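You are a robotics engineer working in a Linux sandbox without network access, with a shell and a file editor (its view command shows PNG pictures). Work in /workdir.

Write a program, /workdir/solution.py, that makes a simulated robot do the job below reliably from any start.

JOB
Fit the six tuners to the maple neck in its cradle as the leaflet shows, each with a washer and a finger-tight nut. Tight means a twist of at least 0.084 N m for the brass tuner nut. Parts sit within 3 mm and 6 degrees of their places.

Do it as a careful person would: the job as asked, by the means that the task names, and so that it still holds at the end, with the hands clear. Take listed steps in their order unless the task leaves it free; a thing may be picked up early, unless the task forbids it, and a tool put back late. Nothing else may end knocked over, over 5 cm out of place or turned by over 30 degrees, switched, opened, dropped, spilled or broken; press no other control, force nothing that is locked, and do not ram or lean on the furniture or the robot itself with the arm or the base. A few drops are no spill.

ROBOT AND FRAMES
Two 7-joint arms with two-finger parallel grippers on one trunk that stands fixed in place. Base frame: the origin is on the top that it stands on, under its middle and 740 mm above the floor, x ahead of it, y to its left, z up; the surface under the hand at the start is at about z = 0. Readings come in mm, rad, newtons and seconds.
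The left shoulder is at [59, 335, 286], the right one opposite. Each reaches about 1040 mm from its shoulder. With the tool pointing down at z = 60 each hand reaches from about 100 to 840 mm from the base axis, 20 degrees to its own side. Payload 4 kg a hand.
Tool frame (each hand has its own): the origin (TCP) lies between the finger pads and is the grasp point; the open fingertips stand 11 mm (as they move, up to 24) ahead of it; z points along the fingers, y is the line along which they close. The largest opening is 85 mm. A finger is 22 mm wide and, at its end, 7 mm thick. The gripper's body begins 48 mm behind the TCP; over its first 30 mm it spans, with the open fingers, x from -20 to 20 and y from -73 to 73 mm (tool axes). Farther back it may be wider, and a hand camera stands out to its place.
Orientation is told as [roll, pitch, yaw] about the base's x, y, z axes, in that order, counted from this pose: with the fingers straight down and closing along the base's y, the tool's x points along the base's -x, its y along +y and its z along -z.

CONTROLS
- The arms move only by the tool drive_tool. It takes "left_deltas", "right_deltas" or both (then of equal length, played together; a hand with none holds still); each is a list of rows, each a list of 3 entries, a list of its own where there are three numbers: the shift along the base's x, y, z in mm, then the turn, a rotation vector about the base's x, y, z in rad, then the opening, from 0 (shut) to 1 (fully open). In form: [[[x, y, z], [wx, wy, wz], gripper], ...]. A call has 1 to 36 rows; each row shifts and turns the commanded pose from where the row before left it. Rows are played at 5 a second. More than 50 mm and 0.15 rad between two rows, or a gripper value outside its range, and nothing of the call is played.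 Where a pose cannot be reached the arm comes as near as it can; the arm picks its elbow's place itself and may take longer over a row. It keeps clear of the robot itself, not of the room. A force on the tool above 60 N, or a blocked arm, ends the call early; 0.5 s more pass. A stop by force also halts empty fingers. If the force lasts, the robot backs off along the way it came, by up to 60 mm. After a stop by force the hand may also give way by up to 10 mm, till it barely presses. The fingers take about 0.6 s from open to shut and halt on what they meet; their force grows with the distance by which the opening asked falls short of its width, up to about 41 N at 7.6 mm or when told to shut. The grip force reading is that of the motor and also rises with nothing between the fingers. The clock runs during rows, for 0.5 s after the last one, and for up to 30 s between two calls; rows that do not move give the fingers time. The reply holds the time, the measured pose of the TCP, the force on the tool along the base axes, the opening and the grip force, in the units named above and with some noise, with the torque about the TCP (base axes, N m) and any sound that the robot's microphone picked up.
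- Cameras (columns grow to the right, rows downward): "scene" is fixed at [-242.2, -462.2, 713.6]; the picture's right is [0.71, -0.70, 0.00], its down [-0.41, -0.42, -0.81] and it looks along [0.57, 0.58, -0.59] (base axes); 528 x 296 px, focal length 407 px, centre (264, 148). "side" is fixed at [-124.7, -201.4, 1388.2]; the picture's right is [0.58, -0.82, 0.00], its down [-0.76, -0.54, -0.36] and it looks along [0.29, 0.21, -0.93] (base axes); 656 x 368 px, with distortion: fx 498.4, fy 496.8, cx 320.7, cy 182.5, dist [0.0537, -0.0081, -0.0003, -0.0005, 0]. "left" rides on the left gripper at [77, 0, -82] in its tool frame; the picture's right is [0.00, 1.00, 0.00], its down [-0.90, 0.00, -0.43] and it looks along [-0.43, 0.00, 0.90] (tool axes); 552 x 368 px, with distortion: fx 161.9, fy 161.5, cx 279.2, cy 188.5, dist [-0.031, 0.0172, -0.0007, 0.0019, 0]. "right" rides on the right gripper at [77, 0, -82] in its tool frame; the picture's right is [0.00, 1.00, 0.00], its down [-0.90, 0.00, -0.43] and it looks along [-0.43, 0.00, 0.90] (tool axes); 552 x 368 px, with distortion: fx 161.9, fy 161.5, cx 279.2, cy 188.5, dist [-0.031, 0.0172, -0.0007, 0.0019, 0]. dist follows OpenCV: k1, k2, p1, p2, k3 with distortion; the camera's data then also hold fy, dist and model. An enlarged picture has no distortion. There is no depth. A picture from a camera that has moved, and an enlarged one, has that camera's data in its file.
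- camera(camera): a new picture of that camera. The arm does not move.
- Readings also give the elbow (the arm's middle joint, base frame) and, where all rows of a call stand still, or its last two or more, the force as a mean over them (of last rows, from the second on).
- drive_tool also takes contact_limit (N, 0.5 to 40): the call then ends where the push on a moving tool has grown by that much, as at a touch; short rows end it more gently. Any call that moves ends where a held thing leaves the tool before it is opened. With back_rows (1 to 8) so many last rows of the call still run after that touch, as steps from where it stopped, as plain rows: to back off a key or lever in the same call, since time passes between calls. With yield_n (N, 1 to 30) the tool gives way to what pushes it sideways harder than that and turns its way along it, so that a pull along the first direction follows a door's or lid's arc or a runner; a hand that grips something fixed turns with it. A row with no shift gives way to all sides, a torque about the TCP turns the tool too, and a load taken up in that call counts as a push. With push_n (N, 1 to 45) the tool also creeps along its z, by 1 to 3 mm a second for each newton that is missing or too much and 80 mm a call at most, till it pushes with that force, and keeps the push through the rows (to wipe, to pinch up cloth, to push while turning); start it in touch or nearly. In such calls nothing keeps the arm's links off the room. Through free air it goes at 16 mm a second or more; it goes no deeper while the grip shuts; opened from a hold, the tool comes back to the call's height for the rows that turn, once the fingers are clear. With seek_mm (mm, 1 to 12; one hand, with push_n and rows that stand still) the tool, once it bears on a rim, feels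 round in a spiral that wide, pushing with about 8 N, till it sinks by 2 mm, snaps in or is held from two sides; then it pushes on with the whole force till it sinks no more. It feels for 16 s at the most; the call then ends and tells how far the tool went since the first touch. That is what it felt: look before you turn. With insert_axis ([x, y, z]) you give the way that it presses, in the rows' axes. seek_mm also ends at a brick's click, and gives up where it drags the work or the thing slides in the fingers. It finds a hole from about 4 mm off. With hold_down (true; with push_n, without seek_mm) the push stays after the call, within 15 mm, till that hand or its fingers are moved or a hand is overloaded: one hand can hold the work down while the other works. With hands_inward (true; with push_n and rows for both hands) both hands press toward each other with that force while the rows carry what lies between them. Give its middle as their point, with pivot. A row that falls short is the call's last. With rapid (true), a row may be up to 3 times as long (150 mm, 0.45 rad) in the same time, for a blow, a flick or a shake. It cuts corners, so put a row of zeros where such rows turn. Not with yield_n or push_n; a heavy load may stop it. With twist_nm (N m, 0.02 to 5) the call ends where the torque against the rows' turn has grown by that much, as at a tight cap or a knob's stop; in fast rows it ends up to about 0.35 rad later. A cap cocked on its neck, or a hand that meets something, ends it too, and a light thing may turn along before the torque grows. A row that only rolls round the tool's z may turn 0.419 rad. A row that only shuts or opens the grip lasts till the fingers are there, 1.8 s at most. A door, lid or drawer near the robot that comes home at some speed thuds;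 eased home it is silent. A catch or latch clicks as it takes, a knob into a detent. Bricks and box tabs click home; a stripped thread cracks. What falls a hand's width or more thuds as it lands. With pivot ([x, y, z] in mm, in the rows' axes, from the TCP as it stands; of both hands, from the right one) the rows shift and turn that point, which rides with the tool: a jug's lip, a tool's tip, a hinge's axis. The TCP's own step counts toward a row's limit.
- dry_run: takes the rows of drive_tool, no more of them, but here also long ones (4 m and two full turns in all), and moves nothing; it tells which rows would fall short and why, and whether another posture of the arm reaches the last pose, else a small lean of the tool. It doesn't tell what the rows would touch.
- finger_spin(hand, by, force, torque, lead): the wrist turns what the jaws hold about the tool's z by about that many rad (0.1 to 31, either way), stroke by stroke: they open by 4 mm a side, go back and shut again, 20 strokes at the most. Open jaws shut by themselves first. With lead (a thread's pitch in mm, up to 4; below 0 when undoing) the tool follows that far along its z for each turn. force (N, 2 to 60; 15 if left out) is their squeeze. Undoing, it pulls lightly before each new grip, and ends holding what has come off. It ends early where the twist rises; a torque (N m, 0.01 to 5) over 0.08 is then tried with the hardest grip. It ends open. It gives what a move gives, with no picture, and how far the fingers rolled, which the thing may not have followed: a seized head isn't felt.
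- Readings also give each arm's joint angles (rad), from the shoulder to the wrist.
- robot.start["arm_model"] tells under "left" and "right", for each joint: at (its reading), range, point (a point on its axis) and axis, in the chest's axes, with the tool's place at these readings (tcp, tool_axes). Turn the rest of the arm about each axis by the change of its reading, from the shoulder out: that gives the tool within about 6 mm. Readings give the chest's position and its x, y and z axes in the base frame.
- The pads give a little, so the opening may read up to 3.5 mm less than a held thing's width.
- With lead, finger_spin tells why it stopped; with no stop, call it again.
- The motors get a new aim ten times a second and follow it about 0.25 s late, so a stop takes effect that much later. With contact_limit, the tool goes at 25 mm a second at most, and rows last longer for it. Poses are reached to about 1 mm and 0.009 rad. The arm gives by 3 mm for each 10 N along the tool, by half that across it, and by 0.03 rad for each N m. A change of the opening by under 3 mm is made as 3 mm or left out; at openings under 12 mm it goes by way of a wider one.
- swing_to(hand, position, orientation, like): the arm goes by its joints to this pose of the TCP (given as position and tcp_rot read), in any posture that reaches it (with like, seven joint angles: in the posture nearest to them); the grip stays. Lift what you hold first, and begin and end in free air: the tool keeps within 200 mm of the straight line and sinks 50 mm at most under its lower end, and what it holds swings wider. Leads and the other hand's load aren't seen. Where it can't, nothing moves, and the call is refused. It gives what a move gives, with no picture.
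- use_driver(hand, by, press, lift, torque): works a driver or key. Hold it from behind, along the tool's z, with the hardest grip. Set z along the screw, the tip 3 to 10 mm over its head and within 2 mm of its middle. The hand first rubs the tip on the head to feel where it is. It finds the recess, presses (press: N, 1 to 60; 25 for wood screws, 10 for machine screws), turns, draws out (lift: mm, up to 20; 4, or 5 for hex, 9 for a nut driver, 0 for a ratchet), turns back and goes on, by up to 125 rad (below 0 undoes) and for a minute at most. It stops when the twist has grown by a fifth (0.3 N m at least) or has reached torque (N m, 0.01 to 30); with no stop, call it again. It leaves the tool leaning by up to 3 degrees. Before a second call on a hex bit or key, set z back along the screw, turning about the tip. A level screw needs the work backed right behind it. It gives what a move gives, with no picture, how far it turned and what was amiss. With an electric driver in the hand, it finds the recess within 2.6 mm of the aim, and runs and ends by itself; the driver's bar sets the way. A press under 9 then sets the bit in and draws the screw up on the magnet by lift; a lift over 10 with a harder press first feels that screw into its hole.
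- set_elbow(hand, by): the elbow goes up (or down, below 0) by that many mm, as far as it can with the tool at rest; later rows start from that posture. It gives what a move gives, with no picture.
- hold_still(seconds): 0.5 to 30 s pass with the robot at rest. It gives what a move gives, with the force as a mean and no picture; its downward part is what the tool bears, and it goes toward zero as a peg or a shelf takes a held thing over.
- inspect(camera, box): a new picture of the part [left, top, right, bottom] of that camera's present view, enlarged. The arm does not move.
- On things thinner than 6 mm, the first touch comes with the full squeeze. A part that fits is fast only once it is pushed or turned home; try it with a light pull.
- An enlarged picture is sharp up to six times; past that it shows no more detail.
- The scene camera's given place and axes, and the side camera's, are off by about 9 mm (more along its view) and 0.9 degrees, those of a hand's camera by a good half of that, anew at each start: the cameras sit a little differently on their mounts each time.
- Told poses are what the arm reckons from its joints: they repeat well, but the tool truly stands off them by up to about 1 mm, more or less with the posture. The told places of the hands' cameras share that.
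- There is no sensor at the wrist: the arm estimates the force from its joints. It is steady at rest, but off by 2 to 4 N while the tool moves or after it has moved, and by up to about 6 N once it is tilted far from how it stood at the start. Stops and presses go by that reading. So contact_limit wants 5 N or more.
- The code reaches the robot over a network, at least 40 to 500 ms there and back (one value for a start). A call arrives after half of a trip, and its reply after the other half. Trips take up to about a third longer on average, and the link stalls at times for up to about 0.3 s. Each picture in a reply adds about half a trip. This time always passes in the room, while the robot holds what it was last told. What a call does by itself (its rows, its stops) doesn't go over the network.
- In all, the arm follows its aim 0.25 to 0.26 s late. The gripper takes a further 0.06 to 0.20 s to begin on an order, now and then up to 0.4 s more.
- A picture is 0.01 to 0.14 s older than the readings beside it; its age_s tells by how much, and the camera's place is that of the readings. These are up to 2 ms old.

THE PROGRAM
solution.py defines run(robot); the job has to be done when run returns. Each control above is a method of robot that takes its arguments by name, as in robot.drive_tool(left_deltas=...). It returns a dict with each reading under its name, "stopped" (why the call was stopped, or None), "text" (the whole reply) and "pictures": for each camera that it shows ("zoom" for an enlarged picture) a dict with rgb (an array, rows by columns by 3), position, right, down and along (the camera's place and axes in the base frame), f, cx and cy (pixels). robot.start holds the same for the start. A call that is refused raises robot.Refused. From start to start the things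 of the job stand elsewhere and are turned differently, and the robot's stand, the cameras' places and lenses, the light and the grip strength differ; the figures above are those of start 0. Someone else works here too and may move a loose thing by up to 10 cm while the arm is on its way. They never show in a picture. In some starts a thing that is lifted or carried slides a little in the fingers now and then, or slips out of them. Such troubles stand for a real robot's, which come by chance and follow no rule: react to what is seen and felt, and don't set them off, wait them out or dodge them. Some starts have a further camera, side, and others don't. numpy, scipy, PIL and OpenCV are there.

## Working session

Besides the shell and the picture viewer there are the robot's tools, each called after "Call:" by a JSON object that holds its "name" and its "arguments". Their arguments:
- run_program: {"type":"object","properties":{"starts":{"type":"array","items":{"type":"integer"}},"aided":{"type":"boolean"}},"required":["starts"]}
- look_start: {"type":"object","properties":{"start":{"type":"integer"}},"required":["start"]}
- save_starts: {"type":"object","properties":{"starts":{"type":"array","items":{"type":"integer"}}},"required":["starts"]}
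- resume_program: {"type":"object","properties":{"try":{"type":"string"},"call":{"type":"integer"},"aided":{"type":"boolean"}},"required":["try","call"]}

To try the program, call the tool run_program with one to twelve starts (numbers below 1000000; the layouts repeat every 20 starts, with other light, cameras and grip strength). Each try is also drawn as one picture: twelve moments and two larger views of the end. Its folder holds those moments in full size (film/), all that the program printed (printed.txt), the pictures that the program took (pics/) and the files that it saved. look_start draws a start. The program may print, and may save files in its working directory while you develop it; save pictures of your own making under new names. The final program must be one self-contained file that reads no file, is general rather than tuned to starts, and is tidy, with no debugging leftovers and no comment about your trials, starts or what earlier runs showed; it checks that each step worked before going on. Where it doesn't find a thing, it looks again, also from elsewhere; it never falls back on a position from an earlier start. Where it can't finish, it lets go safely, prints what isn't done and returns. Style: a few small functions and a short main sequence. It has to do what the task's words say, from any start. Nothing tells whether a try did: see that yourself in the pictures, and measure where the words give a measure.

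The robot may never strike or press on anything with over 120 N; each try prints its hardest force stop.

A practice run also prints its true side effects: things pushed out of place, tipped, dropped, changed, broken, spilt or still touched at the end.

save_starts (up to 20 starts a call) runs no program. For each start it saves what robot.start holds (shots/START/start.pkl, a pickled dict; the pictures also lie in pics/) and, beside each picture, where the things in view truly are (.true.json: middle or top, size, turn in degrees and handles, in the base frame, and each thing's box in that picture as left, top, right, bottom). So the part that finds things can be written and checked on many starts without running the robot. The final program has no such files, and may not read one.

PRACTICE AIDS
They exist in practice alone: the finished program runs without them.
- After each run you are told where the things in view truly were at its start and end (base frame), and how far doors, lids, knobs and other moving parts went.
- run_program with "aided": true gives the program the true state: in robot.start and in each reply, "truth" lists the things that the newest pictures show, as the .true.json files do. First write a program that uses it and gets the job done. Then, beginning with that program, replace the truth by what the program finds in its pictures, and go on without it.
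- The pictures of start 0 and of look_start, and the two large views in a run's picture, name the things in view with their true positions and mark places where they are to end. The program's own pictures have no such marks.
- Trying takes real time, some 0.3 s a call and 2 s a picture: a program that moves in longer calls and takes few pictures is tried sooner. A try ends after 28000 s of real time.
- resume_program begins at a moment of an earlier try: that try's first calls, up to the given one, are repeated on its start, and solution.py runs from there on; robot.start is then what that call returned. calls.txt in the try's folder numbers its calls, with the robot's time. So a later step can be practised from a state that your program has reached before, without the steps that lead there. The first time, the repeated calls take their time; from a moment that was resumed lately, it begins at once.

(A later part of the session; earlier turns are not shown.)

View /workdir/view/nuts056.png

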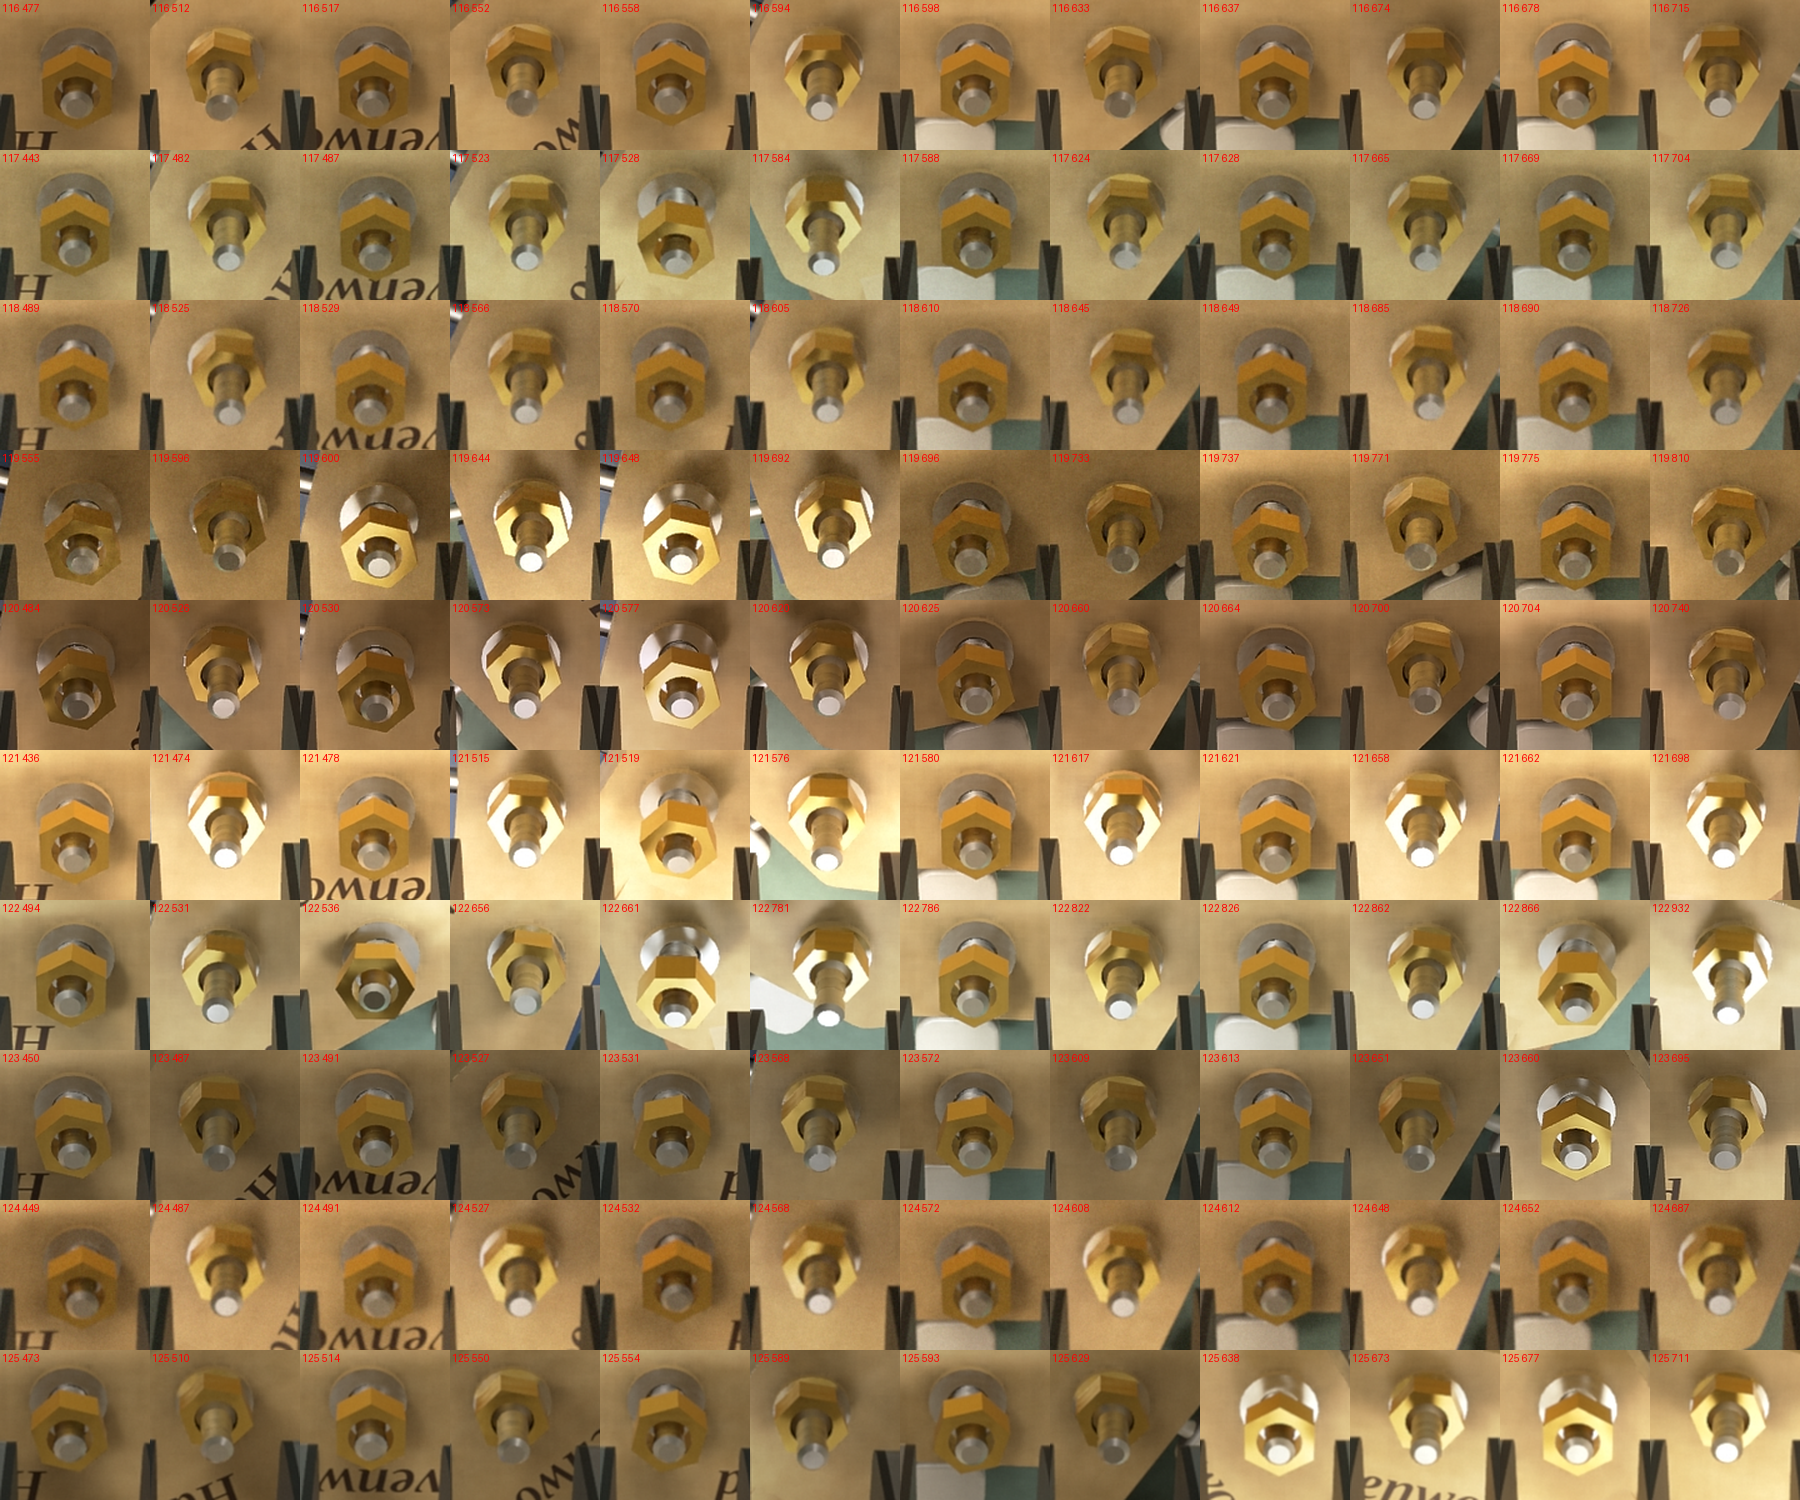

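```bash
cd /workdir && sed -n 420,930p solution.py
```

```text
    shift, turn = b[:3, 3] - a[:3, 3], turn_between(a, b)
    count = int(max(norm(shift) / stride, norm(turn) / .13)) + 1
    path = []
    for share in np.arange(1, count + 1) / count:
        path.append(moved(a, share * shift))
        path[-1][:3, :3] = Rotation.from_rotvec(share * turn).as_matrix() @ a[:3, :3]
    return path


def hide_hand(view, hand, width):
    gap, tip = width / 2, fingertips(width)
    for side in (-1, 1):
        view.hide(hand, (-11.5, 11.5), (side * gap, side * (gap + 7.5)), (tip - 3, tip - 38))
        view.hide(hand, (-9, 9), (side * (gap + 1), side * (gap + 14)), (tip - 11, tip - 45))
        view.hide(hand, (-14, 14), (side * (gap + 1), side * 70), (tip - 42, -70))
    view.hide(hand, (-20, 20), (-70, 70), (-48, -70))


class Arm:
    """One arm with its gripper and its camera."""

    def __init__(self, bench, side):
        self.bench, self.side, start = bench, side, bench.robot.start
        self.model, self.lens = start['arm_model'][side], start['pictures'][side]
        self.joints = np.add(start['chest position'], self.model['point'])
        self.shoulder = np.r_[self.joints[0, :2], self.joints[1, 2]]
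        self.mount = inv(self.pose) @ camera_pose(self.lens)
        self.home, self.aim, self.opening = self.pose, self.pose, FULL
        self.outward = np.sign(self.shoulder[1])

    def reading(self, name):
        return self.bench.readings[f'{self.side}_{name}']

    @property
    def pose(self):
        return pose(*self.reading('position'), *self.reading('tcp_rot')[::-1]) @ FLIP

    @property
    def width(self):
        return self.reading('gripper_width')

    def rows(self, path):
        return [[list(b[:3, 3] - a[:3, 3]), list(turn_between(a, b)), self.opening / FULL]
                for a, b in zip([self.aim] + path, path)]

    def polar(self, frame):
        """The wrist's distance and bearing from the foot, the height, the heading off that bearing, tilt and roll."""
        x, y, _ = place(frame, (0, 0, -WRIST)) - self.shoulder
        bearing, heading = np.arctan2(y, x), np.arctan2(-frame[1, 0], -frame[0, 0])
        return np.array([np.hypot(x, y), bearing, frame[2, 3], (heading - bearing) % (2 * np.pi),
                         tilt_of(frame), np.arctan2(frame[2, 1], -frame[2, 2])])

    def unpolar(self, distance, bearing, height, heading=np.pi, tilt=0., roll=0.):
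        frame = pose(0, 0, 0, bearing + heading, tilt, roll) @ FLIP
        wrist = self.shoulder[:2] + distance * np.array([np.cos(bearing), np.sin(bearing)])
        return moved(frame, (*wrist + WRIST * frame[:2, 2], height))

    def strain(self, frame):
        """By how many mm a pose is out of reach or too near to something; 0 if it is fine."""
        distance, bearing, _, heading, *_ = self.polar(frame)
        height = place(frame, (0, 0, -WRIST))[2] - self.shoulder[2]
        reach = np.hypot(distance, height)
        folded = np.clip((reach ** 2 + FOREARM ** 2 - UPPER_ARM ** 2) / (2 * reach * FOREARM), -1, 1)
        forearm = pose(yaw=bearing, pitch=np.arccos(folded) - np.arctan2(height, distance))
        _, sideways, upward = frame[:3, 2] @ forearm[:3, :3]
        bent_back = 100 * (upward + .1 - .4 * abs(sideways))  # there the wrist would flip over
        twisted = 100 * (abs(heading - np.pi) - 165 * DEG)
        excess = 252 - reach, reach - 720, 170 - distance, bent_back, twisted, -self.room(frame)
        return sum(max(0, over) for over in excess)

    def room(self, frame, **options):
        """How far the hand at a pose is from the nearest thing, leaving its fingers aside."""
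        balls = place(frame, HULL[:, :3])
        return min(np.minimum(self.bench.gaps(balls, **options), balls[:, 2]) - HULL[:, 3])

    def arc(self, a, b, bulge):
        """The steps from a to b, both given as polar, that go round the arm's foot."""
        half = min(abs(b[1] - a[1]) / 2, 1.3)
        for count in itertools.count(1):
            path = []
            for share in np.linspace(0, 1, count + 1):
                at = a + share * (b - a)
                chord = at[0] * np.cos(half) / np.cos((2 * share - 1) * half)
                at[0] = max(chord, min(a[0], b[0], 260)) + bulge * np.sin(np.pi * share)
                path.append(self.unpolar(*at))
            if all(norm((v - u)[:3, 3]) < 45 and norm(turn_between(u, v)) < .14 for u, v in zip(path, path[1:])):
                return path[1:]

    def way(self, start, goal):
        """A way up, over everything and down to goal. If need be, the hand goes upright in between."""
        ways = []
        for height, bulge in itertools.product((CRUISE, 160, 220, 280), (0, 90)):
            a, b = (self.polar(moved(end, UP * max(0, height - end[2, 3]))) for end in (start, goal))
            over = self.arc(a, b, bulge)
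            if height > CRUISE and norm([a[4:], b[4:]]) > .1:
                first, last = np.r_[a[:4], 0, 0], np.r_[b[:4], 0, 0]
                upright = self.arc(a, first, 0) + self.arc(first, last, bulge) + self.arc(last, b, 0)
                over = min(over, upright, key=self.strain_along)
            ways.append((self.strain_along(over), straight(start, self.unpolar(*a)) + over + straight(over[-1], goal)))
            if ways[-1][0] == 0:
                break
        return min(ways, key=lambda way: way[0])[1]

    def strain_along(self, path):
        return sum(map(self.strain, path))

    def may_reach(self, *stops):
        return not any(self.strain(stop) or self.strain(moved(stop, UP * max(0, CRUISE - stop[2, 3])))
                       for stop in stops)

    def reaches(self, *stops, then=()):
        """Whether the hand can travel to these poses in turn; the robot is asked, too."""
        if not self.may_reach(*stops):
            return False
        self.bench.use(self)
        while not self.rehearse([self.way(a, b) for a, b in zip((self.aim, *stops), stops)] + [then]):
            if not self.wound_up(.5):
                return False
            self.unwind()
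        return True

    def rehearse(self, ways):
        path = [step for way in ways for step in way[::-(len(way) * len(ways) // 34 + 1)][::-1]]
        with suppress(Trouble):
            reply = self.bench.call('dry_run', **{f'{self.side}_deltas': self.rows(path)})
            return not any('short' in name for name in reply)
        return False

    def travel(self, goal):
        """Goes up, over everything and down to goal; straight there if that is nearly overhead."""
        if self.miss(moved(goal, UP * (self.aim - goal)[2, 3])) > 6:
            above = moved(goal, UP * max(0, CRUISE - goal[2, 3]))
            self.cruise(above)
            if self.wound_up() or self.miss(above) > 6:
                self.unwind()
                self.cruise(above)
            if self.miss(above) > 12:
                raise Trouble(f'the {self.side} hand did not get to its place')
        if self.miss(goal) > 1.4:
            self.move(goal)

    def cruise(self, goal):
        """Takes the way to goal. If the robot itself holds the hand up, it backs off the nearest column and goes on."""
        for _ in range(3):
            self.drive(self.way(self.aim, goal))
            if self.miss(goal) < 6:
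                return
            away = min((self.aim[:2, 3] - top[:2] for top in self.bench.columns), key=norm)
            if self.miss(goal) > 40 and norm(away) < 220 and self.aim[2, 3] > CRUISE - 5:
                self.drive(straight(self.aim, moved(self.aim, (*50 * away / norm(away), 0))))

    def wound_up(self, limit=2.):
        """Whether the shoulder is near its end, or the upper arm or forearm is rolled past limit."""
        return (np.abs(self.reading('joint angles')[:5:2]) > (2.5, limit, limit)).any()

    def pose_at(self, angles):
        """Where the tool is at these joint angles."""
        frame = np.eye(4)
        for point, axis, turn in zip(self.joints, self.model['axis'], angles - self.model['at']):
            spin = pose(*point)
            spin[:3, :3] = Rotation.from_rotvec(np.multiply(axis, turn)).as_matrix()
            frame = frame @ spin @ pose(*-point)
        return frame @ self.home

    def swing(self, angles):
        goal = self.pose_at(angles)
        self.bench.readings = self.bench.call(
            'swing_to', hand=self.side, position=list(goal[:3, 3]), like=list(angles),
            orientation=list(Rotation.from_matrix((goal @ FLIP)[:3, :3]).as_euler('xyz')))
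        self.aim = self.pose

    def unwind(self):
        """Swings to a plain posture in small steps, well out to the side where there is room for it."""
        plain = np.array([-1.4, .4, 0, 1.4, 0, 1.35, 0])
        for stride in (.5, .4, .3):
            self.cruise(self.unpolar(480, self.outward * 1.4, 280))
            wound = np.array(self.reading('joint angles'))
            passed = [self.pose_at(angles) for angles in np.linspace(wound, plain, 30)]
            if any(self.room(frame, columns=False) < 0 or frame[2, 3] < CRUISE - 12 for frame in passed):
                break
            for angles in np.linspace(wound, plain, int(abs(plain - wound).max() / stride) + 2)[1:]:
                with suppress(Trouble):
                    self.swing(angles)
            if not self.wound_up(.5):
                return
        raise Trouble(f'the {self.side} arm cannot be unwound')

    def miss(self, goal):
        """How far the hand is off a pose; 0.01 rad count as 1 mm."""
        return max(norm((goal - self.pose)[:3, 3]), 100 * norm(turn_between(self.pose, goal)))

    def move(self, goal, stride=40.):
        self.drive(straight(self.aim, goal, stride))
        self.settle(goal)

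    def settle(self, goal):
        """Makes up for a small lag; a large one means that the arm was held up."""
        if self.miss(goal) > 12:
            raise Trouble(f'the {self.side} hand did not get to its place')
        if self.miss(goal) > 1.4:
            self.aim = self.pose
            self.drive(straight(self.aim, goal))

    def drive(self, path, **options):
        return self.bench.drive({self: path}, **options)

    def feel(self, goal, limit=7):
        """Goes slowly to goal, or till it meets something; gives how far short of goal it ends."""
        self.drive(straight(self.aim, goal, 1.4), contact_limit=limit)
        return norm((self.pose - goal)[:3, 3])

    def grip(self, opening):
        self.opening = opening
        self.drive([self.aim])

    def rise(self, by):
        self.move(moved(self.aim, UP * by))

    def view(self, point, size):
        """An enlarged picture that shows size mm round point."""
        camera, lens = self.pose @ self.mount, self.lens
        ahead = place(inv(camera), point)
        frame = np.array(lens['rgb'].shape[1::-1])
        half = np.clip(lens['f'] * size / 2 / ahead[2] / frame[1], 1 / 12, 1 / 2) * frame
        middle = np.clip(lens['f'] * ahead[:2] / ahead[2] + (lens['cx'], lens['cy']), half, frame - half)
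        view = View(self.picture([*middle - half, *middle + half]), camera)
        hide_hand(view, self.pose, self.width)
        return view

    def picture(self, box):
        return self.bench.call('inspect', camera=self.side, box=[int(b) for b in box])['pictures']['zoom']

    def calibrate(self):
        """Finds how the camera truly sits, from the look of the open fingers."""
        x, y = self.lens['cx'], self.lens['cy']
        view = View(self.picture([x - 135, y - 1, x + 135, y + 179]), np.eye(4))
        to_camera = inv(self.mount)

        def shape(eye):
            return place(to_camera, finger_shape(eye))

        starts = [search(view, [(shape, pose(z=z))], pose(z=95), 14)[0] for z in range(-24, 26, 2)]
        best = max((fit([view], shape, start.pose, np.array([4, 4, 4, .012, .012, .012]), 2)
                    for start in sorted(starts, key=score_of)[-6:]), key=score_of)
        if best.score > .75:
            self.mount = self.mount @ inv(best.pose)
        return best.score > .75

    def park(self, distance=330.):
        self.travel(self.unpolar(distance, self.outward * 65 * DEG, 230))


# ---------------------------------------------------------------- the bench

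COLUMN = 58.  # radius of the robot's columns, with room to spare
MAST = -40., 0., 900.  # the top of the one that carries its head
# boxes round the things, each in its own frame: lowest corner, highest corner
CRADLE = ((-43, -545, -20), (43, 89, -11.5)), ((-43, -68, -20), (43, 70, 0)), ((-43, -530, -20), (43, -468, 14))
NECK = [((-37, -68, -40), (37, 81, 0)), ((-28, -86, -40), (28, -68, 0)),
        ((-22, -230, -12), (22, -86, 14)), ((-28, -540, -14), (28, -230, 14))]
RACK = [((-37.5, -125, -22), (37.5, 125, -10))] + [
    ((x - 7.5, y - 7.5, -22), (x + 7.5, y + 7.5, 4.4)) for x in (-21, 21) for y in range(-100, 101, 40)]
NEXT_BENCH = ((-225, 440, -20), (900, 1500, 150)), ((240, 440, -20), (900, 1500, 480))  # as seen from the nest
TUNER = ((-4.5, -4.5, -14), (4.5, 4.5, 45)), ((-8, -16, -14), (44, 16, 12))
SEATED = {side: np.sort(PARTS * (1, side, 1) - [[0, 0, 14], [0, 0, 0]], axis=1) for side in (TREBLE, BASS)}


def gaps_to(boxes, points):
    if not boxes:
        return np.full(len(points), np.inf)
    frames, low, high = (np.array(column)[:, None] for column in zip(*boxes))
    within = (points - frames[..., :3, 3]) @ frames[:, 0, :3, :3]
    return norm(within - np.clip(within, low, high), axis=2).min(0)


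class Bench:
    """The robot and what it has found out about the things in front of it."""

    def __init__(self, robot):
        self.robot, self.readings = robot, robot.start
        self.left, self.right = self.arms = Arm(self, 'left'), Arm(self, 'right')
        self.columns = self.left.shoulder, self.right.shoulder, MAST  # their tops
        self.latest = self.left  # the arm that was last put to work
        self.nest = self.neck = self.rack = self.table = None
        self.loose, self.seated = [], {}
        self.tried = []  # poses in which a hand has gone for a part
        self.looks = list(LOOKS)  # those that have not yet failed to show a lost part
        self.leaflet = 420., np.inf  # where its foot is, and how far it runs to the left

    def call(self, control, **details):
        try:
            return getattr(self.robot, control)(**details)
        except self.robot.Refused as refusal:
            raise Trouble(f'the robot refused a call ({refusal})') from None

    def boxes(self):
        """What stands on the mat, as (pose, lowest corner, highest corner)."""
        things = [(found.pose, TUNER) for found in self.loose]
        things += [(pocket, SEATED[side]) for (side, _), pocket in self.seated.items()]
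        if self.nest is not None:
            things += [(self.nest, CRADLE), (self.neck, NECK), (self.rack, RACK), (pose(*self.nest[:3, 3]), NEXT_BENCH)]
        return [(frame, *box) for frame, parts in things for box in parts]

    def gaps(self, points, level=-np.inf, columns=True):
        """The distance from each point to the nearest thing that stands on the bench, higher than level."""
        x, y, z = np.transpose(points)
        foot, end = self.leaflet
        gaps = [foot + 160 - x, np.hypot(np.maximum(foot + .38 * z - x, 0), np.maximum(y - end, 0))]
        for top in self.columns if columns else ():
            gaps.append(norm([x - top[0], y - top[1], np.maximum(z - top[2], 0)], axis=0) - COLUMN)
        boxes = [(frame, low, high) for frame, low, high in self.boxes() if frame[2, 3] + high[2] > level]
        return np.min(gaps + [gaps_to(boxes, points)], 0)

    def bare_spots(self, near):
        """Bare places on the left part of the mat, the nearest first."""
        spots = place(self.nest, list(itertools.product(range(-210, 300, 30), range(-90, 301, 30), [-10])))
        spots = spots[(self.gaps(spots) > 50) & (spots[:, 0] > 0)] * [1, 1, 0]
        return sorted(spots, key=lambda spot: norm(spot - near))

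    def drive(self, paths, **options):
        """Plays a path for each arm; gives the reason if that was stopped."""
        for first in range(0, len(next(iter(paths.values()))), 36):
            rows = {f'{arm.side}_deltas': arm.rows(path[first:first + 36]) for arm, path in paths.items()}
            self.readings = self.call('drive_tool', **rows, **options)
            stopped, held_up = self.readings['stopped'], False
            for arm, path in paths.items():
                arm.aim = path[first:first + 36][-1]
                if stopped or arm.miss(arm.aim) > 5:
                    arm.aim, held_up = arm.pose, True
            if stopped and 'left the tool' in stopped:
                raise Trouble('a part slipped out of the fingers')
            if held_up:
                return stopped

    def shift(self, arms, by, stride=40., **options):
        way = straight(pose(), pose(*by), stride)
        return self.drive({arm: [step @ arm.aim for step in way] for arm in arms}, **options)

    def use(self, arm):
        """Takes the other arm out of the way."""
        for other in self.arms:
            if other is not arm and other.outward * other.polar(other.aim)[1] < 60 * DEG:
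                other.park()
        self.latest = arm
        return arm


def cheapest(options, cost, works):
    """The cheapest of the options that work, or None."""
    return next(filter(works, sorted(options, key=cost)), None)


def look(arm, point, height, size, heading=None):
    """Takes a picture of point from about straight above, with the TCP at height."""
    def over(heading, tilt):
        frame = tool((0, 0, 0), heading, tilt)
        frame[2, 3] = height
        eye = (frame @ arm.mount)[:3, 3]
        return moved(frame, (*(point - eye - frame[:3, 2] * (point - eye)[2] / frame[2, 2])[:2], 0))

    def cost(frame):
        turn = abs(arm.polar(frame) - arm.polar(arm.aim))[3] if heading is None else -np.cos(yaw_of(frame) - heading)
        return 7 * abs(tilt_of(frame)) + turn

    frame = cheapest([over(h, t * DEG) for h in HEADINGS for t in (0, -15, 15, -30, 30)], cost, arm.may_reach)
    if frame is None:
        raise Trouble('a place on the mat cannot be looked at')
    arm.bench.use(arm).travel(frame)
    return arm.view(point, size)


def is_clear(bench, hand, opening, parts=()):
    """Whether open fingers get down to a pose, not tried before, and meet neither the parts nor anything else."""
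    points = place(hand, [(x, side * (opening / 2 + y), fingertips(opening) - back)
                          for x in (-11, -4, 4, 11) for side in (-1, 1) for y, back in FINGER])
    way = np.concatenate([points + UP * z for z in range(0, 36, 7)])
    room = min(points[:, 2].min(), bench.gaps(points).min(), gaps_to(parts, way).min())
    return room > .5 and all(norm((hand - old)[:3, 3]) + 25 * norm(turn_between(hand, old)) > 14 for old in bench.tried)


def plan(bench, thing, grips, goals, arms=None):
    """The arm, the grip and the goal for taking a thing to one of the goals, or None."""
    def cost(option):
        arm, grip = option
        room = bench.gaps(place(thing @ grip, [(0, -20, 14), (0, 20, 14)]), thing[2, 3]).min()
        return 4 * lean(thing @ grip @ FLIP) + .5 * np.cos(yaw_of(grip)) + max(0, 12 - room) + (arm is bench.right)

    for arm, grip in sorted(itertools.product(arms or bench.arms, grips), key=cost):
        if arm.may_reach(thing @ grip):
            for goal in itertools.islice((goal for goal in goals if arm.may_reach(goal @ grip)), 2):
                if arm.reaches(thing @ grip, goal @ grip):
                    return arm, grip, goal


def clear_away(arm):
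    """Takes a held part to just over a bare place on the mat."""
    grip = moved(arm.aim, UP * 75 - arm.aim[:3, 3])
    goals = (pose(*spot, yaw) @ grip for spot in arm.bench.bare_spots(arm.aim[:3, 3]) for yaw in HEADINGS[::6])
    for goal in itertools.islice(filter(arm.may_reach, goals), 4):
        with suppress(Trouble):
            return arm.travel(goal)


def let_go(bench):
    """Sets down what the hands hold, a small part on the bare mat, and raises them."""
    holders = [arm for arm in bench.arms if arm.opening == 0 and arm.width > 2]
    for arm in holders:
        if arm.width < 30:
            clear_away(arm)
    with suppress(Trouble):
        if holders:
            bench.shift(holders, UP * (15 - min(arm.aim[2, 3] for arm in holders)), 3, contact_limit=8)
    for arm in bench.arms:
        arm.opening = min(max(arm.opening, arm.width + 12), FULL)
    bench.drive({arm: [arm.aim] for arm in bench.arms})
    for arm in bench.arms:
        arm.drive(straight(arm.aim, moved(arm.aim, UP * max(0, CRUISE - arm.aim[2, 3]))))


def succeeds(step, bench, *details):
    """Tries a step; if there is trouble, it says so and frees the hands."""
    try:
        step(bench, *details)
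        return True
    except Trouble as trouble:
        print(f'Setback: {trouble}.')
        let_go(bench)
        return False

# ---------------------------------------------------------------- finding things

ON_MAT = np.array([3, 3, 0, .1, 0, 0])  # how far a fit may go from its start
NEARLY = np.array([2, 2, 1, .005, 0, 0])
UPRIGHT = np.array([2, 2, .2, .1, .003, .003])
FREELY = np.array([3, 3, 3, .1, .1, .1])
LOOSELY = np.array([3, 3, 3, .15, .15, .15])
BODIES = {tuner_body(side): side for side in (TREBLE, BASS)}
TUNERS = {side: tuner_shape(side) for side in (TREBLE, BASS)}
FALLEN = {side: fallen_shape(side) for side in (TREBLE, BASS)}
SIDES = {shape: side for shapes in (TUNERS, FALLEN) for side, shape in shapes.items()}
CELLS = [np.array([x, y, 7.]) for x in range(-20, 600, 130) for y in range(-130, 1000, 130)]
CORNERS = list(itertools.product((-70, 70), (-70, 70), [0]))  # of a cell
LOOKS = None, 2., 4.  # the headings from which to look: the handiest, then others


def turned(frame, degrees):
    """The frame, turned about the vertical by each of these angles."""
    return [pose(*frame[:3, 3], angle * DEG) @ moved(frame, -frame[:3, 3]) for angle in degrees]


def find(view, shape, guesses, reach=9., spread=NEARLY, others=()):
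    """The best match for a shape within reach of the guessed poses; other pictures may help to refine it."""
    level = pose(*place(guesses[0], shape(view.eye(guesses[0]))[:, 0]).mean(0))
    found = search(view, [(shape, guess) for guess in guesses], level, reach)
    return fit([view, *others], shape, found[0].pose, spread) if found else Sighting(0, guesses[0], shape)


def find_tuners(view, point, reach, count=1):
    """Upright tuners within reach of point."""
    level = pose(*point[:2], 7)
    guesses = [(body, guess @ pose(-18, 0, -7)) for body in BODIES for guess in turned(level, range(0, 360, 6))]
    found = [fit([view], TUNERS[BODIES[match.shape]], match.pose, ON_MAT)
             for match in search(view, guesses, level, reach, count) if match.score > .33]
    return sorted(found, key=score_of, reverse=True)


def sweep(arm, start, heading):
    """Looks the mat over, outward from start; yields each cell with a picture of it."""
    cells = [cell for cell in CELLS if 70 < norm((cell - arm.shoulder)[:2]) < 720]
    while cells:
        first = min(cells, key=lambda cell: norm(cell[:2] - start[:2]))
        near = [cell for cell in cells if norm(cell - first) < 200]
        shown = [first]
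        with suppress(Trouble):
            view = look(arm, (first + 2 * np.mean(near, 0)) / 3, 275, 400, heading)
            shown += [cell for cell in cells
                      if cell is not first and view.shows(view.pixels(pose(*cell), CORNERS)).all()]
            yield from ((cell, view) for cell in shown)
        cells = [cell for cell in cells if not any(cell is other for other in shown)]


def better(old, view, shape, guesses):
    """The sighting so far, or a clearer one in this picture."""
    new = find(view, shape, guesses, 95, ON_MAT)
    return new if new.score > (old.score if old else .6) else old


def survey(bench):
    """Finds the nest, the neck, the rack and the tuners."""
    nest = neck = rack = None
    for heading in LOOKS:
        for cell, view in sweep(bench.left, np.array([250., 0.]), heading):
            nest = better(nest, view, nest_shape, turned(pose(*cell[:2], 20), range(-12, 13, 3)))
            neck = better(neck, view, head_shape, turned(pose(*cell[:2], 14.5), range(-30, 31, 3)))
            rack = better(rack, view, rack_shape, turned(pose(*cell[:2], 21.6), range(-14, 15)))
            note_tuners(bench, find_tuners(view, cell, 95, 3))
        if nest and neck and rack and len(bench.loose) >= 6:
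            bench.nest, bench.neck, bench.rack = nest.pose, neck.pose, rack.pose
            bench.leaflet = neck.pose[0, 3] + 58, nest.pose[1, 3] + 70
            return
    raise Trouble('the cradle, the neck, the rack or a tuner is not to be seen')


def find_again(bench, name, shape, frames, size):
    """Finds a large thing afresh near one of the frames, from high up and then from right over it."""
    bench.left.opening = FULL
    for heading in LOOKS:
        with suppress(Trouble):
            view = look(bench.left, frames[0][:3, 3], 275, 480, heading)
            rough = max((find(view, shape, turned(frame, np.arange(-42, 43, 1.5)), 125, ON_MAT) for frame in frames),
                        key=score_of)
```

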